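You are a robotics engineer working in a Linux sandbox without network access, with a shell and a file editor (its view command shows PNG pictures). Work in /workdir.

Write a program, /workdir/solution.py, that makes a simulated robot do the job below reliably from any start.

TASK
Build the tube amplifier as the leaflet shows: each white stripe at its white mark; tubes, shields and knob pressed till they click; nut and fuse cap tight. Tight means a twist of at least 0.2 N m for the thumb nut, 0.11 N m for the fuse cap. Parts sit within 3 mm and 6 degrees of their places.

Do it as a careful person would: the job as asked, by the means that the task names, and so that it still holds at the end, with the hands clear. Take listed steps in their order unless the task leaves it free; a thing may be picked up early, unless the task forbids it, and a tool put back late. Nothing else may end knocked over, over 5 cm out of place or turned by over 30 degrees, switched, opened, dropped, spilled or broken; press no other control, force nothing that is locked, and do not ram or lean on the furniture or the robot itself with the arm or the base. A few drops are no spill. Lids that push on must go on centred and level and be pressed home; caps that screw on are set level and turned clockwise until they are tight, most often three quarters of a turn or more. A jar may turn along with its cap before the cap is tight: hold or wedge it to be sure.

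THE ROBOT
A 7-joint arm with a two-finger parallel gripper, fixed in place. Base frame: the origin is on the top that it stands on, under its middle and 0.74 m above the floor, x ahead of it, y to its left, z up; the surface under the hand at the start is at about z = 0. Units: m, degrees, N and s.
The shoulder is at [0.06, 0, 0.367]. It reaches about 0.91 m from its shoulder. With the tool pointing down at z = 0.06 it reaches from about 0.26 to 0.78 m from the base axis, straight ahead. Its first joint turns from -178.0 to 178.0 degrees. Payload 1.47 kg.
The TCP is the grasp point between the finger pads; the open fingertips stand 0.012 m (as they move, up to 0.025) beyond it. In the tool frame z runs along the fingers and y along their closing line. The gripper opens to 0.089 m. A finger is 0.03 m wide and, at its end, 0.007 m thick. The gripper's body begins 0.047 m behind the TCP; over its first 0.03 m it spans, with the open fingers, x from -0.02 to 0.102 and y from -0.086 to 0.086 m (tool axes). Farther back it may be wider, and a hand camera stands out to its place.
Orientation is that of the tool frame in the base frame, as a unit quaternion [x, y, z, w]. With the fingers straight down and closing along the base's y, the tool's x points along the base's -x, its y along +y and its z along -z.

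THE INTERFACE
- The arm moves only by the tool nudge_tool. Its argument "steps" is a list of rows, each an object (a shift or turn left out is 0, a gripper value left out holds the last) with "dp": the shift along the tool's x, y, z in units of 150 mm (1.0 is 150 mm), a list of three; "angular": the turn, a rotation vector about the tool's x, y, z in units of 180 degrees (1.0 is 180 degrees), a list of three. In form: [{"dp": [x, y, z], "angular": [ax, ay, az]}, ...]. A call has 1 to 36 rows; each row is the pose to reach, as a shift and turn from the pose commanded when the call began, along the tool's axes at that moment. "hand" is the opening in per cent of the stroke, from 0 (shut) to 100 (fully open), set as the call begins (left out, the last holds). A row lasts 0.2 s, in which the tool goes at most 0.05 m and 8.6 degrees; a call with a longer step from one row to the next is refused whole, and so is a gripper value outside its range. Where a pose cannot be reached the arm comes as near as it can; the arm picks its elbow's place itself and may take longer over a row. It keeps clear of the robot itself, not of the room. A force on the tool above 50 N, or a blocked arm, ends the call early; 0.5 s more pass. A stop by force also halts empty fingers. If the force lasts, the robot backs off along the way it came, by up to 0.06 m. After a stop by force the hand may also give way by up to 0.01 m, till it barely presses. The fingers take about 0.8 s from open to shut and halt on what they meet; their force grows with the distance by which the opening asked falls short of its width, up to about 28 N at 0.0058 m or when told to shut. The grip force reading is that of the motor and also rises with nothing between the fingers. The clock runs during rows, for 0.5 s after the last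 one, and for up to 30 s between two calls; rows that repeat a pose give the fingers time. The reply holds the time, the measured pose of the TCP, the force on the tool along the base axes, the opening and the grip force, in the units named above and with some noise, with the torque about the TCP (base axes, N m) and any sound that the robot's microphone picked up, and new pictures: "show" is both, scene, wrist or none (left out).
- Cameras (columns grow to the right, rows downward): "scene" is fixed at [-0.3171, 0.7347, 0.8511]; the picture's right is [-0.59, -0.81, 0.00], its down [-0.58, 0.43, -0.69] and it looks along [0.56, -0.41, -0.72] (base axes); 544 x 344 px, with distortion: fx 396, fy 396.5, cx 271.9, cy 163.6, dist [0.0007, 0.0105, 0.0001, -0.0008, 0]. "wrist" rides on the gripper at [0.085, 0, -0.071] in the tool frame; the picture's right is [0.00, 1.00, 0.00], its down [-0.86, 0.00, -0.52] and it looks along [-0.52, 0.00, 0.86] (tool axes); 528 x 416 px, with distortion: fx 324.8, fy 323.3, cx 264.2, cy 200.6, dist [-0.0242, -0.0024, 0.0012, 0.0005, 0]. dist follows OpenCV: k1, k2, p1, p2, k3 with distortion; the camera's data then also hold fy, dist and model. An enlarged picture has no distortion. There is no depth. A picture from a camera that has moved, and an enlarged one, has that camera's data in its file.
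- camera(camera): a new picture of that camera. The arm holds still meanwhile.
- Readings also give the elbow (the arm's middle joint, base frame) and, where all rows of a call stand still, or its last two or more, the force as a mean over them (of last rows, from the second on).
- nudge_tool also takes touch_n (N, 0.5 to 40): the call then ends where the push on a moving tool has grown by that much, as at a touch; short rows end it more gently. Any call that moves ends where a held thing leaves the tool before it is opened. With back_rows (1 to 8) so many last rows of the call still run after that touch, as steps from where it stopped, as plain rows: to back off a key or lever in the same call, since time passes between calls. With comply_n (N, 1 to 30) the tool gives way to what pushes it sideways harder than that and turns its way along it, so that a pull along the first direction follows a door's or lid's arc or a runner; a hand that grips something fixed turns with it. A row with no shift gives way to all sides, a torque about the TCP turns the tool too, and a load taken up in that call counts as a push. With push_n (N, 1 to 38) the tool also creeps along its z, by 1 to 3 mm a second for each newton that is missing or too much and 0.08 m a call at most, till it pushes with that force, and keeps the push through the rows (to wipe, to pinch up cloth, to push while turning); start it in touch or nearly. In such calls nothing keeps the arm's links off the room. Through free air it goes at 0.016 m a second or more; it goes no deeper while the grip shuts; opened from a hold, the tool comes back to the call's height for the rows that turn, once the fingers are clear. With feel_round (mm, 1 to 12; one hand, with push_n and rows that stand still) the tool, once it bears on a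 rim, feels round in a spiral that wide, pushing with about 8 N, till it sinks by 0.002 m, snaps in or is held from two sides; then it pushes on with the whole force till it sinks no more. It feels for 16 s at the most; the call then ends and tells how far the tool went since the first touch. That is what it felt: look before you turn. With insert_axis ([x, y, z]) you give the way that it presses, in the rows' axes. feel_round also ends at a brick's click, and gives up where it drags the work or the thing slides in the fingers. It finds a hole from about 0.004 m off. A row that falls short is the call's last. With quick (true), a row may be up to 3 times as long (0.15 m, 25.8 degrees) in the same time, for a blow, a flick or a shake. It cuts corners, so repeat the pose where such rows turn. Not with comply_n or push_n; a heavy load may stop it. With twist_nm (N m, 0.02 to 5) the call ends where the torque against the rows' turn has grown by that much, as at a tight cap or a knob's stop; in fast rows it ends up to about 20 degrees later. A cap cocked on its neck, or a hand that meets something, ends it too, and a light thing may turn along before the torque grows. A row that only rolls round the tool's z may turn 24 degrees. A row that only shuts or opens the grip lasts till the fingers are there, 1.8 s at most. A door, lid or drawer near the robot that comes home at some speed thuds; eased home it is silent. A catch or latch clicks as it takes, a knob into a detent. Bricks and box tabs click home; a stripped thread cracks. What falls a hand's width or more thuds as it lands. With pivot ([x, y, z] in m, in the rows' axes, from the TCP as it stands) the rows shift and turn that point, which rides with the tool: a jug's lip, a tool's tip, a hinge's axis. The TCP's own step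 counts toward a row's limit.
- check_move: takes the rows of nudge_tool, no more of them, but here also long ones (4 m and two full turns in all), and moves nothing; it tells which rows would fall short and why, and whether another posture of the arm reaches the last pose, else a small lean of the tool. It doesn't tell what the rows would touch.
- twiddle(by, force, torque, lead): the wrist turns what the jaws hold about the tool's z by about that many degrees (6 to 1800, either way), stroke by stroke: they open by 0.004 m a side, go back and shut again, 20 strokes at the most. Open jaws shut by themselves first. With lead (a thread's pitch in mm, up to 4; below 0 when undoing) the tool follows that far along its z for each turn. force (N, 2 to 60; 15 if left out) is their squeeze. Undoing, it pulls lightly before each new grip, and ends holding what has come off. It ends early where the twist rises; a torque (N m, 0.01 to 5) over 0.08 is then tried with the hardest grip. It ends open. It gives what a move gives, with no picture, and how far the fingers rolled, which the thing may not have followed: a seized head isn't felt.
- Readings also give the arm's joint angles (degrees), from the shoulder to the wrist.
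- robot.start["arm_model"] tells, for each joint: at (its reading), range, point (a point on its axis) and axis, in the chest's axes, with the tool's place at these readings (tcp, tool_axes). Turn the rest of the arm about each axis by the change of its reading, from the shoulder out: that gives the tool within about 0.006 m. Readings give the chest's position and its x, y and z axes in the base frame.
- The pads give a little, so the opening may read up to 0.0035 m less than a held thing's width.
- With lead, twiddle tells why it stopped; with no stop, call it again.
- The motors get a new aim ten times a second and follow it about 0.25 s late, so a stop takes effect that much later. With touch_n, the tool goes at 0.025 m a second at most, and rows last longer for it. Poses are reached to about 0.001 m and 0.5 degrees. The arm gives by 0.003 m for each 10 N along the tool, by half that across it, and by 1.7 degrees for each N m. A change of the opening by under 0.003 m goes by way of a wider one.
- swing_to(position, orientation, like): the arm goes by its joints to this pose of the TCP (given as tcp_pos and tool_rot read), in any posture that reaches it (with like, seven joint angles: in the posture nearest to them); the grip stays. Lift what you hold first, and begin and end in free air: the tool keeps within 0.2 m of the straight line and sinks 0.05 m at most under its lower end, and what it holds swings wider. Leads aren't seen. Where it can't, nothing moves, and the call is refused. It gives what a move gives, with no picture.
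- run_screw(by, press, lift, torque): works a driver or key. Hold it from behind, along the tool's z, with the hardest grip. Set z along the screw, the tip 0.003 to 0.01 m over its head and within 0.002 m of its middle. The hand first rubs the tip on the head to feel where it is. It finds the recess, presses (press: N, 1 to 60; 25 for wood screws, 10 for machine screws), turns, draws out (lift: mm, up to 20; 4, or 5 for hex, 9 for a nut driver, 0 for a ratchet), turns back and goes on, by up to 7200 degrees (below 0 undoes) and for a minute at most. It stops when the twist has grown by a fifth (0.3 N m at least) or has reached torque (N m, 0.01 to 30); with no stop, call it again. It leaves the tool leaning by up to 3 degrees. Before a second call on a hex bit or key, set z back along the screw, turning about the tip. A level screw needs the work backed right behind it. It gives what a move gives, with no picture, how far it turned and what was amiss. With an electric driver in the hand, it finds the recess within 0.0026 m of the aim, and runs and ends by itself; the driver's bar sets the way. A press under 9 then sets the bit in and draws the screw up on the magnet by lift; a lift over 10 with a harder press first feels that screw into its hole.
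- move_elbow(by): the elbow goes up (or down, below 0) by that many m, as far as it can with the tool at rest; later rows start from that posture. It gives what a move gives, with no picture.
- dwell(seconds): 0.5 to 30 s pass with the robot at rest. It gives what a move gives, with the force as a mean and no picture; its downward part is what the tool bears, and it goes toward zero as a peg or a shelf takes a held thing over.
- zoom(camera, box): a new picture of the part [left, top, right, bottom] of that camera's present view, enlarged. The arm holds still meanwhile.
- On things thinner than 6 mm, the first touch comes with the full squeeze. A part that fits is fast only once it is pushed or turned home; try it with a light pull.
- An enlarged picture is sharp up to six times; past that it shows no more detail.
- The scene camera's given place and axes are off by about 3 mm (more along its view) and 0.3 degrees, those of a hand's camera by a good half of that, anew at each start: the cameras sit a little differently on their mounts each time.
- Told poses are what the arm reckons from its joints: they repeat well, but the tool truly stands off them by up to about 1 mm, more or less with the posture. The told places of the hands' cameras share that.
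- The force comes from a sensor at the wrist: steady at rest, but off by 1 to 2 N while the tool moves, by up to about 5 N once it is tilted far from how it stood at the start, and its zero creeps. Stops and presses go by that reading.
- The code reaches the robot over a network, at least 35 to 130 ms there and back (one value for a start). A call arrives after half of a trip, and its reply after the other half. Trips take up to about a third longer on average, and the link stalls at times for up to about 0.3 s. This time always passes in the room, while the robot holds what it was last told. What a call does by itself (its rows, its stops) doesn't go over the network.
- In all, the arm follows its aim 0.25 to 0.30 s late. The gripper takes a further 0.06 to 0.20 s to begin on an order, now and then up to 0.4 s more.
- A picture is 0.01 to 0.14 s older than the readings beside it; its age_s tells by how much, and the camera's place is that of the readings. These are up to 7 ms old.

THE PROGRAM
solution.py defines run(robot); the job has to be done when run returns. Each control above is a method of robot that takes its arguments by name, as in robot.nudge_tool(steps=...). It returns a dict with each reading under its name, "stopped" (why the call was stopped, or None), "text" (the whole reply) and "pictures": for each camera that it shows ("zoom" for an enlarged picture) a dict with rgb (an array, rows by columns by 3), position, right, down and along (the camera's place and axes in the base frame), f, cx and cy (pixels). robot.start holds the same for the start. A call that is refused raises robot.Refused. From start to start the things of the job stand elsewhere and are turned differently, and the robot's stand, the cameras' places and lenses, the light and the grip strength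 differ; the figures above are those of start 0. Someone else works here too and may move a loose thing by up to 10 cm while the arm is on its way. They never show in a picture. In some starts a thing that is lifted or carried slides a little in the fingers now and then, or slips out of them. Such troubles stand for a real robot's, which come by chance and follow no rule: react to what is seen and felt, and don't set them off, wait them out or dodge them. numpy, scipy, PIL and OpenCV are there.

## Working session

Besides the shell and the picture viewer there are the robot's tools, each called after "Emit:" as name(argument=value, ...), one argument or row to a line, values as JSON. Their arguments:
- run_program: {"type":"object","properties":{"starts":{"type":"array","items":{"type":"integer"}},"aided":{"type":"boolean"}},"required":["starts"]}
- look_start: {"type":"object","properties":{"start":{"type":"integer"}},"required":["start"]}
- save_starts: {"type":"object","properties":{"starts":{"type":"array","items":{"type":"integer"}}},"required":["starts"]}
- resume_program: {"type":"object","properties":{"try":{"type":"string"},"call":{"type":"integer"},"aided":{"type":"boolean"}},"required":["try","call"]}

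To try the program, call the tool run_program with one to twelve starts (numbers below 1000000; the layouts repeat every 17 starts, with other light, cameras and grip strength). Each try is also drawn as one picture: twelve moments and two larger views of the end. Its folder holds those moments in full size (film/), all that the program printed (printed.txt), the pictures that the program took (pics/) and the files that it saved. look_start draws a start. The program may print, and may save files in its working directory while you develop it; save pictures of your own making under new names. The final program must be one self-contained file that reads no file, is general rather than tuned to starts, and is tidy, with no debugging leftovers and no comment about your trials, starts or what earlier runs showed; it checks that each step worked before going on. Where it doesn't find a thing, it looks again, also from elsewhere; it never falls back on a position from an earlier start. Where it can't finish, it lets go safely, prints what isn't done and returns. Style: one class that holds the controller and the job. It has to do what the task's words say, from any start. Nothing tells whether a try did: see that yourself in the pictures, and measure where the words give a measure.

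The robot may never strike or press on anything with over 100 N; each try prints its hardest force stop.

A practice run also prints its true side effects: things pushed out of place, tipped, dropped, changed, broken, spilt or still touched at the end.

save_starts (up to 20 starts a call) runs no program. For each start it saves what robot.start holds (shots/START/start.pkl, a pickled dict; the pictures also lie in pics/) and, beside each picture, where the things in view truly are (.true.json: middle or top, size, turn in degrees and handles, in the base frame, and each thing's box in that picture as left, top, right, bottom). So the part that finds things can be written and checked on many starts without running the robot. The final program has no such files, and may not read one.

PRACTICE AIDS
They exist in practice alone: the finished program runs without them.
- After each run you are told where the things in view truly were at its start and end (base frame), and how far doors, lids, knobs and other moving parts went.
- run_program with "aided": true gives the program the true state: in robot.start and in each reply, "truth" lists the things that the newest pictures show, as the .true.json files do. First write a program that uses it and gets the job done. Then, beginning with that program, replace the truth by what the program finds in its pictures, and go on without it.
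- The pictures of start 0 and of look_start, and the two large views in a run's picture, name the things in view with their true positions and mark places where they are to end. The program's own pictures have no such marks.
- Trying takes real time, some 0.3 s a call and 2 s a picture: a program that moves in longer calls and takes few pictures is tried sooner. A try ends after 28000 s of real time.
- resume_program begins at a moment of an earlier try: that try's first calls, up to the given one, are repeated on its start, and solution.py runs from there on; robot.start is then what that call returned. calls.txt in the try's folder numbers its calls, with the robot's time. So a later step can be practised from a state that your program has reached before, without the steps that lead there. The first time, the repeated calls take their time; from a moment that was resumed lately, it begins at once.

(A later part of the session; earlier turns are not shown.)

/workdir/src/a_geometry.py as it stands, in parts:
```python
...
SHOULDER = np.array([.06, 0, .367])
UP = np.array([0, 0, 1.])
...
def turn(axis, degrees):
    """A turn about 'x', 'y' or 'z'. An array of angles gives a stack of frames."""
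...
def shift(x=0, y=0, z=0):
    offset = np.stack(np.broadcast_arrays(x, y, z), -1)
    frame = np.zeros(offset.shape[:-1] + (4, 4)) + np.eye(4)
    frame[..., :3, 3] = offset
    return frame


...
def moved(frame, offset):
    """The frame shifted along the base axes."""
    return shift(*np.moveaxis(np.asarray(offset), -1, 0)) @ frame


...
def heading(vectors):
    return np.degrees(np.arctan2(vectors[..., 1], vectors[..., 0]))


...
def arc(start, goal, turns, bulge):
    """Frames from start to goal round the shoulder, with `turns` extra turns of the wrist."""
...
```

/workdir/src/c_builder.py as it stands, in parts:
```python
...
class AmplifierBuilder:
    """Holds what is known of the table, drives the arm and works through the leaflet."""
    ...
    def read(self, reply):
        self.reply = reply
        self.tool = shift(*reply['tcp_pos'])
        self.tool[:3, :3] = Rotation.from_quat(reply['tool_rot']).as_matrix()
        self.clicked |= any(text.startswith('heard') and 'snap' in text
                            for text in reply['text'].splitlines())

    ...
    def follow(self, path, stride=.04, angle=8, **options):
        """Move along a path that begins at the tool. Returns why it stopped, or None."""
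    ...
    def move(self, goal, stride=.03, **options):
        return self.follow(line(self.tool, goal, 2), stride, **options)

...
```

```bash
cd /workdir && cat src/y_aided.py src/z_log.py dev/mock.py dev/mall.sh dev/mk.sh dev/kin.py dev/cam.py dev/mont.py dev/truth.py
```

```text
KIND={'transformer cover':'cover','thumb nut':'thumb nut','fuse block':'block','fuse':'fuse','fuse cap':'fuse cap','amplifier knob':'knob','tall vacuum tube':'tall tube','short vacuum tube':'short tube','tube shield':'shield','tube holder':'holder'}
def true_frame(t):
    k=KIND.get(t['name']); c=np.array(t['centre'])
    if k in PARTS and t['tilt']>45:
        return shift(*c)@turn('z',t['yaw']-90)@turn('y',t['tilt'])@shift(z=-PARTS[k].height/2)
    mark=getattr(PARTS.get(k),'mark',0)
    return shift(c[0],c[1],max(t['foot_top_z'][0],0))@turn('z',t['yaw']+mark)
class Dev(AmplifierBuilder):
    def absorb(s):
        for t in s.robot.truth:
            if t['name']=='amplifier chassis': s.chassis=shift(*t['centre'][:2])@turn('z',t['yaw']); continue
            if t['name']=='leaflet': s.leaflet=true_frame(t); continue
            k=KIND[t['name']]; c=np.array(t['centre'])
            if s.held and s.held.kind==k and length(c-s.tool[:3,3])<.06: continue
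            if any(f.kind==k and length(middle(f)-c)<.03 for f in s.fitted): continue
            same=[p for p in s.loose if p.kind==k and p is not s.held]
            near=min(same,key=lambda p:length(middle(p)-c),default=None)
            count=len(PARTS[k].mounts) if k in PARTS else 1
            have=len([p for p in s.loose+s.fitted if p.kind==k])
            if near is not None and (length(middle(near)-c)<.03 or have>=count):
                if length(middle(near)-c)>.01: print('MOVED',k,middle(near),c)
                near.frame=true_frame(t)
            elif have<count: s.loose.append(Record(kind=k,frame=true_frame(t)))
    def picture(s,*a,**k):
        v=super().picture(*a,**k); s.absorb(); return v
    def survey(s):
        s.lens=make_view(s.robot.start['pictures']['wrist'])
        s.absorb(); views=[make_view(s.robot.start['pictures']['scene'])]
        s.table=find_table(views,s.chassis)
        s.move(moved(s.tool,max(.36-s.tool[2,3],0)*UP),hand=100)
        for x,y in ((0,.03),(-.29,.14),(-.29,-.14),(.28,.14),(.28,-.1)):
            if s.look_at(apply(s.table,[[x,y,.06]])[0],.4,(10,22)): views.append(s.picture())
            else: print('NO VIEW',x,y)
            if y==-.14:
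                views.append(s.picture('scene')); s.table=find_table(views,s.chassis)
        s.table=find_table(views,s.chassis)
        print([(p.kind,p.frame[:3,3]) for p in s.loose])
        s.calibrate()
    def calibrate(s):
        c=apply(s.chassis,[[-.05,.003,.063]])[0]
        for side in (-110,0,110):
            if s.look_at(c,.21,(25,),side=heading(c-SHOULDER)+side): s.picture('wrist',c,.16); s.picture()
    def locate(s,kind):
        c=[p for p in s.loose if p.kind==kind]
        if not c: raise RuntimeError('not found')
        part=max(c,key=lambda p:p.frame[2,2]); print('=====',kind,part.frame[:3,3],'upright' if part.frame[2,2]>.7 else 'lying')
        s.inspect(part); return part
    def inspect(s,part):
        s.subject=part.kind; side=None
        for i in range(3 if 'tube' in part.kind and part.frame[2,2]>.7 else 1):
            if s.look_at(middle(part),.19,side=side,without=part): s.picture('wrist',middle(part),PARTS[part.kind].height*.7+.05)
            else: print('NO LOOK')
            side=heading(s.tool[:3,0])+120
    def check_place(s,part):
        s.picture('wrist',middle(part),PARTS[part.kind].height*.7+.05)
    def check_grip(s):
        s.picture('wrist',apply(s.tool@s.grip,[[0,0,PARTS[s.held.kind].height/2]])[0],PARTS[s.held.kind].height*.8+.04)
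        print('grip',[t for t in s.robot.truth if KIND.get(t['name'])==s.held.kind and length(t['centre']-s.tool[:3,3])<.06],apply(s.tool@s.grip,[[0,0,PARTS[s.held.kind].height/2]])[0])
    def check_chassis(s,mount):
        s.picture()
    def choose(s,part,targets,mounting=False,limit=np.inf):
        p=super().choose(part,targets,mounting,limit)
        print('plan', '' if mounting else 'stand' if is_upright(targets[0]) else 'lay', '' if mounting else part.kind, '%.1f/%.0f'%(p.cost,np.degrees(np.arccos(np.clip(-p.grasp[2,2],-1,1)))) if p else None); return p


# ===== development harness =====
import pickle, time
class Logged:
    def __init__(s, robot):
        s.r = robot; s.Refused = robot.Refused; s.start = robot.start; s.n = 0; s.truth = robot.start.get('truth', []); s.pics = []; s.owner = None
    def __getattr__(s, name):
        def call(**k):
            import inspect
            who = '/'.join([f.function for f in inspect.stack(0)[1:7] if f.function not in ('follow', 'call', 'build', 'run', 'picture', '<module>', '_run_code', 'run_path', '_run_module_code', 'move')][:3][::-1])
            s.n += 1
            try: r = getattr(s.r, name)(**k)
            except s.Refused as e:
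                print(s.n, who, name, 'REFUSED', str(e)[:200]); raise
            extra = [l[:170] for l in r['text'].split('\n') if l and not l.startswith(('time_s', 'tcp_pos', 'tool_rot', 'contact_force', 'moment', 'opening', 'finger_force', 'joint', 'elbow', 'chest', 'stops so', 'truth', 'mean f', 'pic'))]
            if name in ('camera', 'zoom'):
                s.truth = r.get('truth', []); o = s.owner
                p = list(r['pictures'].values())[0]
                s.pics.append(dict(n=s.n, who=who, pic={a: b for a, b in p.items() if a != 'rgb'}, camera=k['camera'], truth=s.truth, tool=o.tool.copy(), opening=o.reply['opening'], held=o.held and o.held.kind, grip=o.grip, q=o.reply['joint angles'],
                                   subject=getattr(o, 'subject', None), state=pickle.dumps(dict(chassis=o.chassis, table=o.table, leaflet=o.leaflet, loose=o.loose, fitted=o.fitted, correction=o.correction))))
                print(s.n, who, name)
            elif name == 'check_move':
                print(s.n, who, 'check', extra)
            else:
                print(s.n, who, len(k.get('steps', [])), {a: (round(b, 2) if isinstance(b, float) else b) for a, b in k.items() if a not in ('steps', 'insert_axis')} or '', 't%.0f' % r['time_s'], 'p', *np.round(np.array(r['tcp_pos']) * 1000, 1), 'F', *r['contact_force'], 'Mz', r['moment'][2], 'o%.1f' % (1000 * r['opening']), 'q', *np.round(r['joint angles']).astype(int), extra or '')
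            return r
        return call
    def save(s):
        pickle.dump(s.pics, open('pics.pkl', 'wb'))
def run(robot):
    np.set_printoptions(precision=4, suppress=True, linewidth=200)
    log = Logged(robot)
    b = globals().get('Dev', AmplifierBuilder)(log); log.owner = b
    import contextlib
    try:
        with open('log.txt', 'w') as f, contextlib.redirect_stdout(f): b.build()
    finally:
        print(*[l[:150] for l in open('log.txt') if l[0].isalpha() and not l.startswith(('plan', 'grip', 'see'))][:12], sep='', end='')
        log.save(); print('cpu', time.process_time(), 'calls', log.n, 'pics', len(log.pics), 'robot time', b.reply['time_s'])
import sys,io,contextlib,time,copy; sys.path.insert(0,'/workdir'); sys.path.insert(0,'/workdir/dev')
import solution as S
from solution import *
from cam import start
from truth import truth
import pickle,os
class Mock:
    class Refused(Exception): pass
    def __init__(s,k):
        s.start=start(k); s.truth=truth(k)
        if os.path.exists('/workdir/dev/full.pkl'): s.truth=pickle.load(open('/workdir/dev/full.pkl','rb')).get(k,s.truth)
        s.T=shift(*s.start['tcp_pos']); s.T[:3,:3]=Rotation.from_quat(s.start['tool_rot']).as_matrix(); s.o=.089; s.t=0; s.b=None; s.turns=0
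    def rep(s,stopped=None,text=''):
        return dict(tcp_pos=s.T[:3,3].tolist(),tool_rot=Rotation.from_matrix(s.T[:3,:3]).as_quat().tolist(),opening=s.o,stopped=stopped,text=text,time_s=s.t,pictures={**s.start['pictures'],'zoom':s.start['pictures']['wrist']},contact_force=[0,0,0],moment=[0,0,0])
    def nudge_tool(s,steps,hand=None,**k):
        assert 0<len(steps)<=36
        if hand is not None:
            s.o=hand*.00089
            if hand==0: s.o=PARTS[s.b.subject].width
        T0=s.T; prev=np.eye(4)
        for r in steps:
            D=shift(*(np.array(r.get('dp',[0,0,0]))*.15))@spin(np.array(r.get('angular',[0,0,0]))*np.pi)
            e=inverse(prev)@D; assert length(e[:3,3])<.05; prev=D; s.T=T0@D; s.t+=.2
        s.t+=.6
        if 'twist_nm' in k:
            s.turns+=len(steps)*8
            if s.turns>1000: s.turns=0; return s.rep('twist')
        return s.rep()
    def check_move(s,steps): return s.rep(text='ok')
    def camera(s,**k): return s.rep()
    zoom=camera
class M(Dev):
    def absorb(s):
        if s.chassis is None: super().absorb()
    def check_grip(s): pass
    def survey(s):
        S.find_table=lambda v,c: pickle.load(open('/workdir/dev/tables.pkl','rb'))[s.k]
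        super().survey()
        for b in [p for p in s.loose if p.kind=='block']:
            if not any(p.kind=='fuse' for p in s.loose): s.loose.append(Record(kind='fuse',frame=b.frame))
    def build(s):
        s.survey()
        for kind, spec in PARTS.items():
            for mount in spec.mounts:
                try: s.fit(kind, mount)
                except RuntimeError as trouble:
                    print('FAIL',kind,trouble); s.held=None; s.move(moved(s.tool,(.3-s.tool[2,3])*UP))
if __name__=='__main__':
  for k in map(int,sys.argv[1:]):
    r=Mock(k); b=M(r); b.k=k; r.b=b; t=time.time(); f=io.StringIO()
    with contextlib.redirect_stdout(f): b.build()
    L=[l for l in f.getvalue().split('\n')[1:] if not l.startswith('[')]
    txt=' '.join(l.split('[')[0].replace('===== ','| ').replace('plan cost ','').replace(' tilt ','/') for l in L)
    print(k,'%.0fs cpu, %.0f robot'%(time.time()-t,r.t),txt,flush=True)
cd /workdir; export OMP_NUM_THREADS=1 OPENBLAS_NUM_THREADS=1; timeout 500 python3 dev/mock.py 0 1 2 3 4 5 6 7 8 > /tmp/m1 2>&1 & timeout 500 python3 dev/mock.py 9 10 11 12 13 14 15 16 > /tmp/m2 2>&1; wait; cat /tmp/m1 /tmp/m2 | sed 's/  */ /g; s/plan //g'
#!/bin/bash
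cd /workdir/src; f="a_geometry.py b_vision.py c_builder.py"; for x in "$@"; do f="$f $x"; done; cat $f > /workdir/solution.py; python3 -m py_compile /workdir/solution.py && wc -l /workdir/solution.py
import numpy as np
from scipy.spatial.transform import Rotation as Rot
SHOULDER=np.array([.06,0,.367]); UPPER=np.array([.0525,0,.293]); FORE=np.array([-.0775,0,.3425]); HAND=np.array([-.076,0,.247])
LIMITS=np.array([[-175,175],[-116,118],[-175,175],[-3,181],[-175,175],[-95,178],[-175,175.]])
def rot(axis,deg):
    a=np.radians(np.asarray(deg,float)); c,s=np.cos(a),np.sin(a); R=np.zeros(a.shape+(3,3)); i,j,k=axis,(axis+1)%3,(axis+2)%3
    R[...,i,i]=1;R[...,j,j]=R[...,k,k]=c;R[...,k,j]=s;R[...,j,k]=-s
    return R
def wrap(a): return (a+180)%360-180
def fk(q):
    q=np.asarray(q,float)
    R3=rot(2,q[...,0])@rot(1,q[...,1])@rot(2,q[...,2]); E=SHOULDER+R3@UPPER
    R4=R3@rot(1,q[...,3]); W=E+R4@FORE
    R6=R4@rot(2,q[...,4])@rot(1,q[...,5])
    return W+R6@HAND,R6@rot(2,q[...,6]+180),E,W
def ik(p,R,q7=np.arange(-170,171,5.)):
    R6=R@rot(2,-q7-180); w=p-R6@HAND-SHOULDER; d=np.linalg.norm(w,axis=1)
    a,b=np.linalg.norm(UPPER),np.linalg.norm(FORE)
    c=(d*d-a*a-b*b)/(2*a*b); ok=np.abs(c)<1
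    R6,w,d,c,q7=R6[ok],w[ok],d[ok],c[ok],q7[ok]
    q4=np.degrees(np.arccos(c)+np.arctan2(UPPER[0],UPPER[2])-np.arctan2(FORE[0],FORE[2]))
    R4=rot(1,q4); v=(UPPER+R4@FORE)/d[:,None]; w=w/d[:,None]; n=R6[:,:,1]
    ey=np.broadcast_to([0,1.,0],v.shape); side=np.cross(ey,v)
    along=(R4[:,:,2]*v).sum(1); across=(R4[:,:,2]*side).sum(1)
    nw=(n*w).sum(1); e1=n-nw[:,None]*w; m=np.linalg.norm(e1,axis=1)+1e-12; e1/=m[:,None]; e2=np.cross(w,e1)
    c=-along*nw/(across*m); out=[]
    for s in (1,-1):
        u=c[:,None]*e1+s*np.sqrt(np.maximum(1-c*c,0))[:,None]*e2
        R3=np.stack([u,np.cross(w,u),w],-1)@np.stack([side,ey,v],1)
        M=np.swapaxes(R3@R4,1,2)@R6
        q5=np.degrees(np.arctan2(-M[:,0,1],M[:,1,1])); q6=np.degrees(np.arctan2(-M[:,2,0],M[:,2,2]))
        for t in (1,-1):
            q2=t*np.degrees(np.arccos(np.clip(R3[:,2,2],-1,1)))
            q1=np.degrees(np.arctan2(t*R3[:,1,2],t*R3[:,0,2])); q3=np.degrees(np.arctan2(t*R3[:,2,1],-t*R3[:,2,0]))
            out.append(np.stack([q1,q2,q3,q4,q5,np.where(q6<-100,q6+360,q6),q7],1)[np.abs(c)<=1])
    q=np.vstack(out)
    return q[((q>LIMITS[:,0])&(q<LIMITS[:,1])).all(1)]
def best_q(P,R,now=None):
    q=ik(np.array(P),R); 
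    cost=np.abs(q[:,2])+np.abs(q[:,1])*.5+5*np.maximum(q[:,3]-163,0)+3*np.maximum(np.abs(q[:,[4,6]])-160,0).sum(1)+np.abs(q[:,4])*.3
    return q[np.argsort(cost)]
import numpy as np, json, cv2, glob, pickle
def load(f):
    d=json.load(open(f[:-4]+'.json')); d={k:(np.array(v) if isinstance(v,list) else v) for k,v in d.items()}
    d['rgb']=cv2.imread(f)[...,::-1].copy(); return d
def pic(run,i):
    return load(sorted(glob.glob('/workdir/runs/%03d_*/pics/%03d_*.png'%(run,i)))[-1])
def proj(c,P):
    d=np.asarray(P,float)-c['position']; z=d@c['along']; x=d@c['right']/z; y=d@c['down']/z
    if 'dist' in c:
        k1,k2,p1,p2,k3=c['dist']; r2=x*x+y*y; g=1+k1*r2+k2*r2*r2
        x,y=x*g+2*p1*x*y+p2*(r2+2*x*x), y*g+p1*(r2+2*y*y)+2*p2*x*y
    return np.stack([c['cx']+c['f']*x,c['cy']+c.get('fy',c['f'])*y],-1)
def ray(c,uv):
    uv=np.asarray(uv,float).reshape(-1,1,2)
    K=np.array([[c['f'],0,c['cx']],[0,c.get('fy',c['f']),c['cy']],[0,0,1]])
    n=cv2.undistortPoints(uv,K,np.array(c.get('dist',np.zeros(5)),float)).reshape(-1,2)
    return n[:,:1]*c['right']+n[:,1:]*c['down']+c['along']
def back(c,uv,z):
    d=ray(c,uv); return c['position']+d*((z-c['position'][2])/d[:,2:])
def ortho(c,z,x0,x1,y0,y1,res):
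    X,Y=np.meshgrid(np.arange(x0,x1,res),np.arange(y1,y0,-res))
    u=proj(c,np.stack([X,Y,X*0+z],-1)).astype(np.float32)
    return cv2.remap(c['rgb'],u[...,0],u[...,1],cv2.INTER_LINEAR)
def start(s): return pickle.load(open(f'/workdir/shots/{s}/start.pkl','rb'))
def tri(obs):
    A=np.zeros((3,3));b=np.zeros(3)
    for c,u in obs:
        d=ray(c,u)[0]; d/=np.linalg.norm(d); M=np.eye(3)-np.outer(d,d); A+=M; b+=M@c['position']
    return np.linalg.solve(A,b)
import cv2,glob,sys,numpy as np,os
GAM=float(os.environ.get("G",1))
def mont(fs,out='/workdir/pics/a.png',cols=3,scale=1.0,labels=None):
    ims=[cv2.imread(f) if isinstance(f,str) else np.ascontiguousarray(f) for f in fs]
    H=max(i.shape[0] for i in ims);W=max(i.shape[1] for i in ims)
    o=[]
    for k,(f,i) in enumerate(zip(fs,ims)):
        i=cv2.copyMakeBorder(i,0,H-i.shape[0],0,W-i.shape[1],0)
        if GAM!=1: i=(255*(i/255.)**GAM).astype(np.uint8)
        if scale!=1: i=cv2.resize(i,None,fx=scale,fy=scale,interpolation=cv2.INTER_AREA)
        t=labels[k] if labels else (os.path.basename(f)[:-4] if isinstance(f,str) else '')
        cv2.putText(i,str(t),(3,14),0,0.45,(0,255,255),1); o.append(i)
    while len(o)%cols:o.append(o[0]*0)
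    cv2.imwrite(out,np.vstack([np.hstack(o[i:i+cols]) for i in range(0,len(o),cols)]))
if __name__=='__main__':
    run=glob.glob('/workdir/runs/%s_*'%sys.argv[1])[0]
    ids=[]
    for t in sys.argv[2].split(','):
        if '-' in t: a,b=t.split('-'); ids+=range(int(a),int(b)+1)
        else: ids.append(int(t))
    fs=[f for i in ids for f in sorted(glob.glob(run+'/pics/%03d_*.png'%i))]
    mont(fs,cols=int(sys.argv[3]) if len(sys.argv)>3 else 3,scale=float(sys.argv[4]) if len(sys.argv)>4 else 1)
import json, numpy as np
def truth(s):
    o={}
    for f in ('scene','wrist'):
        for t in json.load(open(f'/workdir/shots/{s}/pics/000_{f}.true.json'))['things']:
            o[(t['name'],tuple(t['centre']))]=t
    return list(o.values())
```

```bash
cd /workdir && ls runs/014_start21 && head -c 6000 runs/014_start21/log.txt; cat dev/kin_exp.py; ls shots/0 shots/0/pics
```

```text
calls.txt
film
film.png
log.txt
pics
pics.pkl
printed.txt
solution.py
1 survey 3 {'hand': 100} t2 p 462.6 6.7 360.5 F 0.2 -0.1 -0.1 Mz 0.0 o88.9 q 76 -36 -61 124 -32 77 -152 
2 survey/look_at/reachable check ["would fall short: row 8, 9, 10, 11, 12, 13, 14, 15, 16, 17, 18 (row 8: the arm would meet the robot's body; short by 0.002 m and 3.0 degrees; another posture of the arm r"]
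3 survey/look_at/reachable check ["would fall short: row 9, 10, 11, 12, 13, 14, 15, 16, 17, 18 (row 9: the arm would meet the robot's body; short by 0.007 m and 9.0 degrees; another posture of the arm reac"]
4 survey/look_at/reachable check ['would fall short: row 9, 10, 11, 12, 13, 14, 15, 16, 17, 18, 19 (row 9: joint 2, 7 at its end (1 is at the shoulder); short by 0.008 m and 10.0 degrees; another posture o']
5 survey/look_at/reachable check ["would fall short: row 9, 10, 11, 12, 13, 14, 15, 16, 17, 18, 19 (row 9: the arm would meet the robot's body; short by 0.006 m and 7.0 degrees; another posture of the arm "]
6 survey/look_at/reachable check ['would fall short: row 10, 11, 12, 13, 14, 15, 16, 17, 18, 19, 20 (row 10: joint 2, 7 at its end (1 is at the shoulder); short by 0.015 m and 17.0 degrees; another posture']
7 survey/look_at/reachable check ["would fall short: row 10, 11, 12, 13, 14, 15, 16, 17, 18, 19, 20 (row 10: the arm would meet the robot's body; short by 0.013 m and 15.0 degrees; another posture of the a"]
8 survey/look_at/reachable check ['would fall short: row 22, 23, 24, 25, 26, 27, 28 (row 22: joint 2, 7 at its end (1 is at the shoulder); short by 0.001 m and 82.0 degrees; another posture of the arm reac']
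9 survey/look_at/reachable check ['would fall short: row 22, 23, 24, 25, 26, 27, 28, 29, 30 (row 22: joint 2, 7 at its end (1 is at the shoulder); short by 0.001 m and 86.0 degrees; another posture of the ']
10 survey/look_at/reachable check ["would fall short: row 8, 9, 10, 11, 12, 13, 14, 15, 16, 17, 18, 19, 20 (row 8: the arm would meet the robot's body; short by 0.002 m and 4.0 degrees; another posture of t"]
11 survey/look_at/reachable check ['would fall short: row 23, 24, 25, 26, 27, 28, 29, 30, 31, 32 (row 23: joint 2, 7 at its end (1 is at the shoulder); short by 0.002 m and 86.0 degrees; another posture of ']
12 survey/look_at/reachable check ['would fall short: row 23, 24, 25, 26, 27, 28, 29, 30 (row 23: joint 2, 7 at its end (1 is at the shoulder); short by 0.002 m and 83.0 degrees; another posture of the arm ']
13 survey/look_at/reachable check ['every row is in reach']
14 survey/look_at 12  t7 p 305.3 179.5 359.4 F 0.2 0.1 -0.2 Mz 0.01 o88.9 q 60 -36 -18 142 -12 73 -42 
15 survey camera
16 survey/look_at/reachable check ['every row is in reach']
17 survey/look_at 8  t10 p 414.5 470.5 360.4 F 0.3 0.0 -0.2 Mz 0.01 o88.9 q 67 24 -18 81 8 76 -42 
18 survey camera
19 survey/look_at/reachable check ['every row is in reach']
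20 survey/look_at 8  t12 p 133.8 468.7 358.5 F -0.2 -0.3 0.0 Mz 0.0 o88.9 q 84 0 -3 112 0 68 -9 
21 survey camera
22 survey camera
23 survey/look_at/reachable check ['every row is in reach']
24 survey/look_at 19  t18 p 418.5 -102.0 361.1 F -0.5 -0.2 0.1 Mz 0.01 o88.9 q 45 -34 -50 130 -26 75 -82 
25 survey camera
26 survey/look_at/reachable check ['every row is in reach']
27 survey/look_at 20  t23 p 204.5 -216.3 379.6 F -0.3 0.3 -0.4 Mz 0.01 o88.9 q -11 -41 -33 136 -17 92 26 
28 survey camera
[('cover', array([ 0.249, -0.284,  0.   ])), ('tall tube', array([0.34 , 0.37 , 0.005])), ('tall tube', array([0.271, 0.299, 0.005])), ('short tube', array([0.341, 0.3  , 0.005])), ('short tube', array([0.212, 0.524, 0.   ])), ('shield', array([0.169, 0.334, 0.   ])), ('shield', array([0.245, 0.457, 0.   ])), ('thumb nut', array([ 0.258, -0.109,  0.   ])), ('fuse cap', array([ 0.313, -0.107,  0.   ])), ('knob', array([ 0.447, -0.181,  0.   ])), ('block', array([ 0.313, -0.179,  0.   ])), ('fuse', array([ 0.313, -0.179,  0.   ])), ('holder', array([0.306, 0.335, 0.   ]))]
29 calibrate/look_at/reachable check ['every row is in reach']
30 survey/calibrate/look_at 18  t30 p 251.5 120.9 177.6 F 0.0 -0.3 -0.7 Mz 0.01 o88.9 q 14 -24 21 165 10 51 100 
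31 survey/calibrate zoom
32 survey/calibrate camera
33 calibrate/look_at/reachable check ['every row is in reach']
34 survey/calibrate/look_at 14  t34 p 256.8 128.6 201.1 F -0.1 -0.1 -0.6 Mz 0.02 o88.9 q 33 -26 0 162 0 55 3 
35 survey/calibrate zoom
36 survey/calibrate camera
37 calibrate/look_at/reachable check ['every row is in reach']
38 survey/calibrate/look_at 14  t37 p 248.9 129.1 180.4 F -0.3 -0.3 -0.5 Mz 0.01 o88.9 q 52 -25 -20 165 -10 51 -93 
39 survey/calibrate zoom
40 survey/calibrate camera
===== cover [ 0.249 -0.284  0.   ] upright
41 inspect/look_at/reachable check ['every row is in reach']
42 locate/inspect/look_at 13  t41 p 247.9 -268.5 119.2 F -0.2 0.1 0.4 Mz 0.01 o88.9 q 45 -6 -103 158 -15 21 -134 
43 fit/locate/inspect zoom
44 choose/choose/fingers 1 {'hand': 76.4} t43 p 247.8 -268.4 119.2 F -0.2 -0.2 0.0 Mz 0.0 o68.0 q 44 -6 -103 158 -15 21 -134 
45 choose/choose/reachable check ['every row is in reach']
plan   1.2/16
46 fit/take/travel 10  t46 p 251.8 -282.7 144.8 F 0.0 -0.2 -1.4 Mz 0.0 o68.0 q 8 2 -58 150 -24 36 -52 
47 fit/take/check_place zoom
48 fit/take 2  t47 p 251.4 -283.1 93.1 F -0.2 0.0 -1.0 Mz 0.02 o68.0 q 1 17 -48 151 -6 23 -63 
49 fit/take/settle 1  t48 p 251.4 -283.0 89.2 F -0.1 -0.1 -1.0 Mz 0.0 o68.0 q 0 18 -47 151 -5 22 -64 
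50 fit/take 7 {'touch_n': 5} t50 p 251.2 -283.6 54.4 F -0.1 -0.3 -0.8 Mz 0.01 o68.0 q -8 25 -37 150 1 16 -67 
51 fit/take/fingers 1 {'hand': 0.0} t52 p 251.2 -283.4 54.5 F 0.0 -0.2 -0.8 Mz 0.02 o56.1 q -8 25 -37 150 1 16 -67 
52 fit/take 3  t53 p 251.1 -282.9 74.6 F -0.2 0.1 -2.1 Mz 0.01 o56.1 q -3 21 -42 151 -2 20 -65 
53 fit/take 3  t54 p 251.2 -282.3 145.1 F -0.2 0.1 -2.1 Mz 0.02 o56.1 q 10 2 -60 150 -24 36 -51 
54 fit/travel 10  t57 p 282.5 -3.3 219.5 F 0.0 -0.2 -1.9 Mz 0.0 o56.1 q 22 -30 -25 160 -11 64 15 
55 fit/check_grip zoom
grip [{'name': 'transformer cover', 'centre': [0.28, -0.003, 0.194], 'size': [0.056, 0.07, 0.058], 'yaw': 83.0, 'tilimport numpy as np
from scipy.spatial.transform import Rotation as Rot
SHOULDER=np.array([.06,0,.367]); UPPER=np.array([.0525,0,.293]); FORE=np.array([-.0775,0,.3425]); HAND=np.array([-.076,0,.247])
LIMITS=np.array([[-175,175],[-116,118],[-175,175],[-3,181],[-175,175],[-95,178],[-175,175.]])
def rot(axis,deg):
    a=np.radians(np.asarray(deg,float)); c,s=np.cos(a),np.sin(a); R=np.zeros(a.shape+(3,3)); i,j,k=axis,(axis+1)%3,(axis+2)%3
    R[...,i,i]=1;R[...,j,j]=R[...,k,k]=c;R[...,k,j]=s;R[...,j,k]=-s
    return R
def wrap(a): return (a+180)%360-180
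def fk(q):
    q=np.asarray(q,float)
    R3=rot(2,q[...,0])@rot(1,q[...,1])@rot(2,q[...,2]); E=SHOULDER+R3@UPPER
    R4=R3@rot(1,q[...,3]); W=E+R4@FORE
    R6=R4@rot(2,q[...,4])@rot(1,q[...,5])
    return W+R6@HAND,R6@rot(2,q[...,6]+180),E,W
def ik(p,R,q7=np.arange(-170,171,5.)):
    R6=R@rot(2,-q7-180); w=p-R6@HAND-SHOULDER; d=np.linalg.norm(w,axis=1)
    a,b=np.linalg.norm(UPPER),np.linalg.norm(FORE)
    c=(d*d-a*a-b*b)/(2*a*b); ok=np.abs(c)<1
    R6,w,d,c,q7=R6[ok],w[ok],d[ok],c[ok],q7[ok]
    q4=np.degrees(np.arccos(c)+np.arctan2(UPPER[0],UPPER[2])-np.arctan2(FORE[0],FORE[2]))
    R4=rot(1,q4); v=(UPPER+R4@FORE)/d[:,None]; w=w/d[:,None]; n=R6[:,:,1]
    ey=np.broadcast_to([0,1.,0],v.shape); side=np.cross(ey,v)
    along=(R4[:,:,2]*v).sum(1); across=(R4[:,:,2]*side).sum(1)
    nw=(n*w).sum(1); e1=n-nw[:,None]*w; m=np.linalg.norm(e1,axis=1)+1e-12; e1/=m[:,None]; e2=np.cross(w,e1)
    c=-along*nw/(across*m); out=[]
    for s in (1,-1):
        u=c[:,None]*e1+s*np.sqrt(np.maximum(1-c*c,0))[:,None]*e2
        R3=np.stack([u,np.cross(w,u),w],-1)@np.stack([side,ey,v],1)
        M=np.swapaxes(R3@R4,1,2)@R6
        q5=np.degrees(np.arctan2(-M[:,0,1],M[:,1,1])); q6=np.degrees(np.arctan2(-M[:,2,0],M[:,2,2]))
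        for t in (1,-1):
            q2=t*np.degrees(np.arccos(np.clip(R3[:,2,2],-1,1)))
            q1=np.degrees(np.arctan2(t*R3[:,1,2],t*R3[:,0,2])); q3=np.degrees(np.arctan2(t*R3[:,2,1],-t*R3[:,2,0]))
            out.append(np.stack([q1,q2,q3,q4,q5,np.where(q6<-100,q6+360,q6),q7],1)[np.abs(c)<=1])
    q=np.vstack(out)
    return q[((q>LIMITS[:,0])&(q<LIMITS[:,1])).all(1)]
def best_q(P,R,now=None):
    q=ik(np.array(P),R); 
    cost=np.abs(q[:,2])+np.abs(q[:,1])*.5+5*np.maximum(q[:,3]-163,0)+3*np.maximum(np.abs(q[:,[4,6]])-160,0).sum(1)+np.abs(q[:,4])*.3
    return q[np.argsort(cost)]
def swing(a,P,R):
    for q in best_q(P,R)[:6]:
        try:
            return a.upd(a.r.swing_to(position=list(map(float,P)),orientation=Rot.from_matrix(R).as_quat().tolist(),like=q.tolist()))
        except a.r.Refused as e: print('refused',q.round())
    raise RuntimeError('no swing')
def hand(a,pc,n=5,**k):
    return a.upd(a.r.nudge_tool(steps=[{}]*n,hand=pc,**k))
def tip(w): return .055*np.sqrt(1-((w/2-.009)/.055)**2)-.0299
class Exp(Arm):
    def say(s,t):
        r=s.last
        print('%-10s t%.0f p%s F%s M%s o%.4f ff%.0f'%(t,r['time_s'],np.round(s.p,4),r['contact_force'],r['moment'],r['opening'],r['finger_force']),[l[:110] for l in r['text'].split('\n') if not l.startswith(('time_s','tcp_pos','tool_rot','contact_force','moment','opening','finger_force','joint','elbow','chest','stops so'))])
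    def fine(s,p,R,**k):
        s.go(p,R,**k); s.go(p,R)
    def over(s,P,R,z=.24):
        s.go([s.p[0],s.p[1],max(z,s.p[2])]); swing(s,np.array([P[0],P[1],z]),R)
    def pick(s,xy,psi,w,tipz,extra=.024):
        R=down(psi); P=np.array([xy[0],xy[1],tipz+tip(w)])
        s.over(P,R); s.go(P+[0,0,.07],R,hand=min(100,(w+extra)/.00089)); s.fine(P,R,step=.02); hand(s,0); s.say('grip')
        s.go(P+[0,0,.06],R,step=.02); s.say('lift'); s.zoom(s.p+s.R[:,2]*.03,.09)
    def touch(s,d,n,step=.002,**k):
        s.go(s.p+[0,0,-d],step=step,touch_n=n,**k); s.say('touch%g'%n)
    def release(s,w):
        hand(s,min(100,(w+.012)/.00089)); s.go(s.p+[0,0,.05],step=.02); s.say('off'); s.zoom(s.p+s.R[:,2]*.07,.1)
shots/0:
pics
start.pkl

shots/0/pics:
000_scene.json
000_scene.png
000_scene.true.json
000_wrist.json
000_wrist.png
000_wrist.true.json
```

View /workdir/start0/pics/000_scene.png

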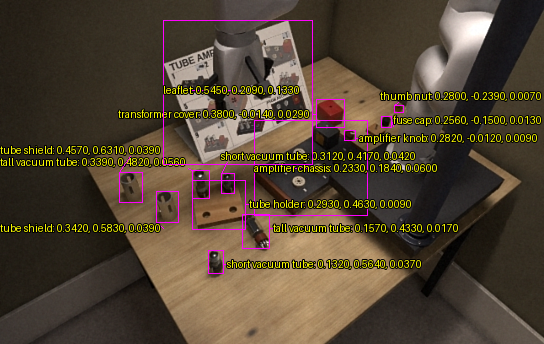

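```bash
cd /workdir && grep -n "=====" runs/014_start21/log.txt; grep -A60 "===== thumb" runs/014_start21/log.txt | cut -c1-230 | tail -45; python3 - <<'E'
import re,collections
t0=0;d=collections.Counter();n=collections.Counter()
for l in open('/workdir/runs/014_start21/log.txt'):
    m=re.match(r'\d+ (\S+) .* t(\d+) p',l)
    if m:
        d[m[1]]+=int(m[2])-t0;t0=int(m[2]);n[m[1]]+=1
print([(k,v,n[k]) for k,v in d.most_common()])
E
```

```text
42:===== cover [ 0.249 -0.284  0.   ] upright
70:===== thumb nut [ 0.258 -0.109  0.   ] upright
121:===== fuse [ 0.313 -0.179  0.   ] upright
151:===== fuse cap [ 0.313 -0.107  0.   ] upright
235:===== knob [ 0.447 -0.181  0.   ] upright
265:===== tall tube [0.34  0.37  0.005] upright
341:===== tall tube [0.271 0.299 0.005] upright
414:===== short tube [0.341 0.3   0.005] upright
487:===== short tube [0.212 0.524 0.   ] upright
523:===== shield [0.169 0.334 0.   ] upright
553:===== shield [0.245 0.457 0.   ] upright
80 fit/check_grip zoom
grip [{'name': 'thumb nut', 'centre': [0.28, -0.002, 0.186], 'size': [0.027, 0.027, 0.014], 'yaw': -117.0, 'tilt': 0, 'foot_top_z': [0.179, 0.193]}] [ 0.2805 -0.0016  0.1864]
81 fit/check_chassis camera
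82 fit/insert 2  t86 p 283.2 -3.3 162.6 F -0.3 -0.3 -1.3 Mz 0.02 o27.5 q 32 -20 -33 163 -18 52 3 
83 fit/insert/settle 1  t87 p 283.2 -1.5 156.9 F 0.1 -0.4 -1.0 Mz 0.0 o27.5 q 33 -19 -34 164 -18 50 3 
84 fit/insert/settle 1  t88 p 283.0 -1.7 156.6 F 0.0 -0.1 -1.5 Mz 0.02 o27.5 q 33 -18 -34 163 -17 50 2 
85 fit/insert/settle 1  t89 p 283.2 -1.6 156.2 F -0.1 0.1 -1.3 Mz 0.02 o27.5 q 33 -19 -34 164 -17 50 3 
86 fit/insert/settle 1  t90 p 283.5 -2.7 152.8 F -0.1 0.0 -1.5 Mz 0.01 o27.5 q 33 -18 -34 164 -17 49 2 
87 fit/insert/settle 1  t90 p 283.2 -1.6 153.7 F -0.1 -0.1 -1.5 Mz 0.01 o27.5 q 33 -18 -34 164 -17 49 2 
88 fit/insert/settle 1  t91 p 283.2 -1.7 153.4 F 0.0 -0.4 -1.5 Mz 0.0 o27.5 q 33 -18 -34 163 -16 49 2 
89 fit/insert 9 {'touch_n': 4} t93 p 283.9 -1.3 149.4 F 0.0 1.0 -0.5 Mz 0.01 o27.5 q 33 -16 -34 163 -16 48 2 ["stopped in row 5: the force on the tool changed by as much as was asked; the commanded pose now lies on the row's line,
90 fit/screw 1  t94 p 283.9 -1.4 149.4 F 0.9 1.3 1.6 Mz 0.01 o27.5 q 33 -16 -34 163 -16 48 2 
91 fit/screw 12 {'twist_nm': 0.24} t97 p 281.0 -5.8 148.9 F -0.4 3.7 3.7 Mz -0.02 o27.5 q 14 -26 -33 173 2 37 60 
92 fit/screw/fingers 1 {'hand': 39.33} t98 p 281.0 -5.8 148.9 F -0.3 0.0 0.2 Mz -0.02 o34.8 q 14 -26 -33 173 2 37 60 
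93 fit/screw 21  t103 p 280.8 0.5 147.8 F 0.1 -0.3 -0.1 Mz 0.0 o34.8 q 36 -25 -29 172 -42 45 -39 
94 fit/screw/fingers 1 {'hand': 0.0} t105 p 281.2 0.5 148.0 F 1.6 -0.5 0.2 Mz 0.01 o27.9 q 36 -25 -29 172 -42 45 -39 
95 fit/screw 1  t105 p 281.2 0.5 148.0 F -0.3 -1.0 3.6 Mz 0.02 o27.9 q 36 -25 -29 172 -42 45 -39 
96 fit/screw 21 {'twist_nm': 0.24} t110 p 281.3 -3.8 147.5 F 4.6 11.5 2.6 Mz 0.0 o27.3 q 14 -26 -32 173 3 36 59 
97 fit/screw/fingers 1 {'hand': 39.33} t112 p 281.2 -3.7 147.4 F -0.6 0.2 0.2 Mz -0.01 o35.2 q 14 -26 -32 173 4 36 59 
98 fit/screw 21  t116 p 279.5 -3.1 146.2 F 0.1 -0.2 -0.3 Mz 0.0 o35.2 q 35 -24 -28 172 -42 44 -40 
99 fit/screw/fingers 1 {'hand': 0.0} t118 p 281.0 -2.9 147.0 F 2.7 -0.3 0.1 Mz -0.01 o27.5 q 35 -24 -28 172 -42 44 -40 
100 fit/screw 1  t119 p 281.0 -2.9 147.0 F 2.0 0.6 2.2 Mz -0.02 o27.5 q 35 -24 -28 172 -42 44 -40 
101 fit/screw 21 {'twist_nm': 0.24} t123 p 280.1 1.5 146.3 F 7.0 16.3 3.2 Mz 0.04 o27.3 q 14 -25 -31 174 5 36 59 
102 fit/screw/fingers 1 {'hand': 39.33} t126 p 280.0 1.5 146.2 F -0.4 0.2 0.2 Mz -0.02 o35.2 q 14 -25 -32 174 5 36 59 
103 fit/screw 21  t130 p 278.0 -10.3 144.7 F 0.1 -0.2 -0.2 Mz 0.0 o35.2 q 33 -24 -28 172 -43 44 -40 
104 fit/screw/fingers 1 {'hand': 0.0} t132 p 279.7 -10.2 145.8 F 3.5 -0.6 -0.3 Mz 0.01 o27.3 q 33 -24 -28 172 -43 44 -40 
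105 fit/screw 1  t133 p 279.7 -10.2 145.8 F 0.5 -3.4 5.8 Mz 0.03 o27.3 q 33 -24 -28 172 -43 44 -40 
106 fit/screw 21 {'twist_nm': 0.24} t138 p 278.8 8.2 144.4 F 6.3 16.6 2.3 Mz 0.1 o27.3 q 15 -25 -31 174 7 35 58 
107 fit/screw/fingers 1 {'hand': 39.33} t140 p 278.8 8.2 144.4 F -0.8 -0.2 0.3 Mz -0.02 o35.2 q 15 -25 -31 174 7 35 58 
108 fit/screw 21  t145 p 276.8 -15.8 143.6 F 0.3 -0.5 -0.4 Mz -0.01 o35.2 q 32 -24 -28 172 -44 44 -40 
109 fit/screw/fingers 1 {'hand': 0.0} t146 p 279.1 -15.6 143.5 F 4.9 -1.4 -0.4 Mz -0.08 o24.9 q 32 -23 -28 172 -43 44 -40 
110 fit/screw 1  t147 p 279.1 -15.6 143.5 F 3.6 -2.0 0.4 Mz -0.07 o24.9 q 32 -23 -28 172 -43 44 -40 
111 fit/screw 21 {'twist_nm': 0.24} t151 p 256.8 4.0 141.6 F -0.6 0.4 -0.5 Mz 0.02 o0.0 q 24 -18 -32 167 -3 47 20 ['stopped in row 16: the held thing left the tool; the commanded pose is now the measured one']
112 fit/let_go/fingers 1 {'hand': 13.48} t152 p 256.9 4.1 141.5 F -1.7 2.0 -0.2 Mz 0.05 o12.1 q 24 -18 -32 167 -3 47 20 
113 fit/let_go 4  t153 p 257.1 2.1 212.2 F -0.4 0.4 -0.3 Mz 0.02 o12.1 q 19 -32 -27 163 -7 66 25 
===== fuse [ 0.313 -0.179  0.   ] upright
114 inspect/look_at/reachable check ['every row is in reach']
115 locate/inspect/look_at 8  t156 p 326.0 -186.8 105.9 F 0.2 0.1 -0.1 Mz 0.02 o12.1 q 17 6 -48 158 14 18 -15 
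116 fit/locate/inspect zoom
117 choose/choose/fingers 1 {'hand': 20.22} t157 p 325.9 -186.7 105.9 F 0.2 -0.2 0.3 Mz 0.01 o18.0 q 17 6 -48 158 14 18 -15 
118 choose/choose/reachable check ['every row is in reach']
plan   3.3/25
119 fit/take/travel 5  t159 p 317.7 -182.3 138.9 F 0.2 -0.1 -0.9 Mz 0.03 o18.0 q 17 17 -52 137 16 58 -13 
120 fit/take/check_place zoom
121 fit/take 3  t160 p 316.3 -182.4 70.4 F -0.6 0.1 -0.5 Mz 0.01 o18.0 q 9 30 -42 137 28 50 -20 
[('fit/screw', 112, 46), ('fit/insert', 64, 28), ('locate/inspect/look_at', 62, 17), ('fit/take', 62, 44), ('fit/insert/settle', 49, 59), ('fit/screw/fingers', 46, 28), ('fit/take/travel', 37, 11), ('fit/travel', 36, 11), ('choose/choose/fingers', 31, 11), ('survey/look_at', 21, 5), ('fit/take/fingers', 18, 11), ('fit/let_go/fingers', 17, 11), ('survey/calibrate/look_at', 14, 3), ('fit/take/settle', 13, 16), ('fit/let_go', 13, 11), ('survey', 2, 1)]
```

```bash
cd /workdir && cat > dev/e6.py <<'E'


def run(robot):
    np.set_printoptions(precision=4, suppress=True, linewidth=200)
    b = AmplifierBuilder(robot)
    def say(t, goal=None):
        r = b.reply
        print(t, 't%.1f' % r['time_s'], np.round(np.array(r['tcp_pos'])*1000,1), np.round(r['joint angles']).astype(int), r['elbow'], r['stopped'] or '', '' if goal is None else np.round((b.tool-goal)[:3,3]*1000,1), [l[:150] for l in r['text'].split('\n') if l and not l.startswith(('time_s', 'tcp_pos', 'tool_rot', 'contact_force', 'moment', 'opening', 'finger_force', 'joint', 'elbow', 'chest', 'stops so', 'truth', 'mean f', 'pic'))])
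    def swing(T, like):
        try: b.read(robot.swing_to(position=T[:3,3].tolist(), orientation=Rotation.from_matrix(T[:3,:3]).as_quat().tolist(), like=like))
        except robot.Refused as e: print('refused', e)
    say('start')
    b.move(moved(b.tool, (.42-b.tool[2,3])*UP)); say('up')
    b.read(robot.move_elbow(by=.3)); say('elbow')
    home = shift(.36,0,.42)@turn('x',180)
    swing(home,[0,0,0,120,0,60,0]); say('home', home)
    def at(bearing, r, z, roll): return moved(turn('z',bearing)@shift(r,0,z)@turn('z',roll)@turn('x',180), SHOULDER*[1,1,0])
    for goal in (at(-70,.3,.33,100), at(60,.4,.33,-120), at(0,.24,.33,0), at(-60,.35,.33,140)):
        b.follow(arc(b.tool, goal, 0, 0) if abs(heading((turn('z',-heading(goal[:3,3]-SHOULDER))@goal)[:3,0])-heading((turn('z',-heading(b.tool[:3,3]-SHOULDER))@b.tool)[:3,0]))<180 else arc(b.tool, goal, np.sign(heading((turn('z',-heading(goal[:3,3]-SHOULDER))@goal)[:3,0])), 0)); say('arc', goal)
        b.read(robot.move_elbow(by=.3)); say('elbow', goal)
    for goal, like in ((at(60,.4,.33,-120),[60,0,0,120,0,60,120]), (at(-70,.3,.33,100),[-70,0,0,140,0,60,-100]), (at(-60,.3,.33,100),[-60,0,0,140,0,60,-100])):
        swing(goal, like); say('swing', goal)
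E
cat src/a_geometry.py src/b_vision.py src/c_builder.py dev/e6.py > solution.py
```

```text
(no output)
```

Emit:
run_program(
  starts=[32],
)

```text
start 32: the program ran to its end; ended at 40 s after 14 calls; force stops 0; side effects: none; picture: runs/015_start32/film.png
truly, at the start (base frame, m): amplifier chassis middle [0.292, 0.134, 0.06], turned -23.0 degrees; fuse middle [0.482, -0.005, 0.016], turned -30.0 degrees; tall vacuum tube middle [0.105, 0.525, 0.017], turned 136.0 degrees; tall vacuum tube middle [0.092, 0.278, 0.017], turned -7.0 degrees; short vacuum tube middle [0.126, 0.374, 0.037], turned 35.0 degrees; short vacuum tube middle [0.13, 0.463, 0.037], turned 101.0 degrees; tube shield middle [-0.057, 0.411, 0.039], turned -62.0 degrees; tube shield middle [-0.006, 0.47, 0.039], turned 142.0 degrees; thumb nut middle [0.544, -0.051, 0.007], turned -43.0 degrees; fuse cap middle [0.52, 0.049, 0.013], turned 8.0 degrees; amplifier knob middle [0.483, -0.24, 0.009], turned 171.0 degrees; fuse block middle [0.482, -0.005, 0.007], turned -30.0 degrees; leaflet middle [0.474, 0.312, 0.133], turned -46.0 degrees
truly, at the end (base frame, m): amplifier chassis middle [0.292, 0.134, 0.06], turned -23.0 degrees; transformer cover middle [0.342, -0.189, 0.029], turned -23.0 degrees; tall vacuum tube middle [0.105, 0.525, 0.017], turned 136.0 degrees; tall vacuum tube middle [0.092, 0.278, 0.017], turned -7.0 degrees; short vacuum tube middle [0.126, 0.374, 0.037], turned 35.0 degrees; short vacuum tube middle [0.13, 0.463, 0.037], turned 101.0 degrees; tube shield middle [-0.057, 0.411, 0.039], turned -62.0 degrees; tube shield middle [-0.006, 0.47, 0.039], turned 142.0 degrees; thumb nut middle [0.544, -0.051, 0.007], turned -43.0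 degrees; fuse cap middle [0.52, 0.049, 0.013], turned 8.0 degrees
start t0.0 [526.3  -5.4 308.3] [  96  -31  -86  118  -33   68 -156] [0.128, -0.14, 0.621]   []
up t1.4 [526.6  -5.3 420.2] [  93  -28  -77  103  -28   84 -159] [0.118, -0.125, 0.631]   []
elbow t2.5 [526.5  -5.3 420.1] [  80  -12  -74  104  -12   79 -171] [0.1021, -0.0543, 0.6569]   ['out of reach, approached as far as the arm can: row 1']
home t6.7 [360.   -0.1 419.6] [  0 -35   0 133   0  82   0] [-0.0661, -0.0, 0.6366]  [ 0.  -0.1 -0.4] []
arc t9.3 [ 163.5 -282.   330. ] [-16 -49 -43 145 -32  77 -70] [-0.1391, 0.019, 0.5869]  [ 0.9 -0.1  0. ] []
elbow t10.7 [ 163.7 -282.8  330.6] [-47 -36 -19 147 -12  68 -89] [-0.0429, 0.0859, 0.633]  [ 1.1 -0.9  0.6] ['out of reach, approached as far as the arm can: row 1']
arc t16.7 [259.1 346.6 331.6] [ -7 -28  59 129  26  69  98] [-0.05, 0.058, 0.638]  [-0.9  0.2  1.6] []
elbow t18.2 [259.3 346.2 331.5] [ 36 -15  22 130   6  63 115] [0.027, 0.0001, 0.6629]  [-0.7 -0.2  1.5] ['out of reach, approached as far as the arm can: row 1']
arc t21.6 [299.1   1.  331.8] [ 26 -53 -20 154 -17  77  18] [-0.1141, -0.107, 0.5841]  [-0.9  1.   1.8] []
elbow t22.9 [299.    1.1 331.5] [  2 -49  -1 155  -1  74   1] [-0.1281, -0.0059, 0.5979]  [-1.   1.1  1.5] ['out of reach, approached as far as the arm can: row 1']
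arc t25.7 [ 234.8 -303.6  329.7] [   5  -43  -53  137  -34   75 -110] [-0.112, -0.056, 0.6041]  [-0.2 -0.5 -0.3] []
elbow t27.1 [ 235.2 -302.9  329.9] [ -30  -26  -27  139  -13   66 -129] [-0.028, 0.023, 0.6501]  [ 0.2  0.2 -0.1] ['out of reach, approached as far as the arm can: row 1']
swing t32.8 [260.3 347.4 329.9] [ 54 -13   5 130   1  63 119] [0.047, -0.01, 0.6639]  [ 0.3  1.  -0.1] []
swing t38.7 [ 162.5 -282.1  330. ] [-67 -34  -2 147  -2  67 -98] [0.01, 0.112, 0.638]  [-0.1 -0.2  0. ] []
swing t39.7 [ 210.3 -259.5  330.4] [-59 -34  -1 147  -1  67 -99] [-0.004, 0.104, 0.638]  [0.3 0.3 0.4] []
```

```bash
cd /workdir
ls runs/014_start21/pics | grep png | tr '\n' ' '; G=0.7 python3 dev/mont.py 014_start21 1-6 3 1 2>&1 | tail -1; sed -i "s#'/workdir/runs/%s_\*'%sys.argv\[1\]#'/workdir/runs/%s*'%sys.argv[1]#" dev/mont.py; G=0.7 python3 dev/mont.py 014_start21 1-6 3 1
```

```text
000_scene.png 000_wrist.png 016_wrist.png 019_wrist.png 022_wrist.png 023_scene.png 027_wrist.png 030_wrist.png 034_zoom.png 035_wrist.png 039_zoom.png 040_wrist.png 043_zoom.png 044_wrist.png 048_zoom.png 052_zoom.png 062_zoom.png 063_wrist.png 077_zoom.png 082_zoom.png 091_zoom.png 092_wrist.png 138_zoom.png 142_zoom.png 151_zoom.png 152_wrist.png 168_zoom.png 172_zoom.png 185_zoom.png 186_wrist.png 258_zoom.png 263_zoom.png 271_zoom.png 272_wrist.png 287_zoom.png 291_zoom.png 332_zoom.png 338_zoom.png 347_zoom.png 348_wrist.png 363_zoom.png 366_zoom.png 412_zoom.png 421_zoom.png 422_wrist.png 433_zoom.png 437_zoom.png 481_zoom.png 490_zoom.png 491_wrist.png 504_zoom.png 507_zoom.png 510_zoom.png 516_zoom.png 524_zoom.png 525_wrist.png 539_zoom.png 543_zoom.png 553_zoom.png 554_wrist.png 567_zoom.png 571_zoom.png 579_zoom.png 580_wrist.png IndexError: list index out of rangeTraceback (most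 recent call last):
  File "/workdir/dev/mont.py", line 22, in <module>
    mont(fs,cols=int(sys.argv[3]) if len(sys.argv)>3 else 3,scale=float(sys.argv[4]) if len(sys.argv)>4 else 1)
    ~~~~^^^^^^^^^^^^^^^^^^^^^^^^^^^^^^^^^^^^^^^^^^^^^^^^^^^^^^^^^^^^^^^^^^^^^^^^^^^^^^^^^^^^^^^^^^^^^^^^^^^^^^^
  File "/workdir/dev/mont.py", line 5, in mont
    H=max(i.shape[0] for i in ims);W=max(i.shape[1] for i in ims)
ValueError: max() iterable argument is empty
```

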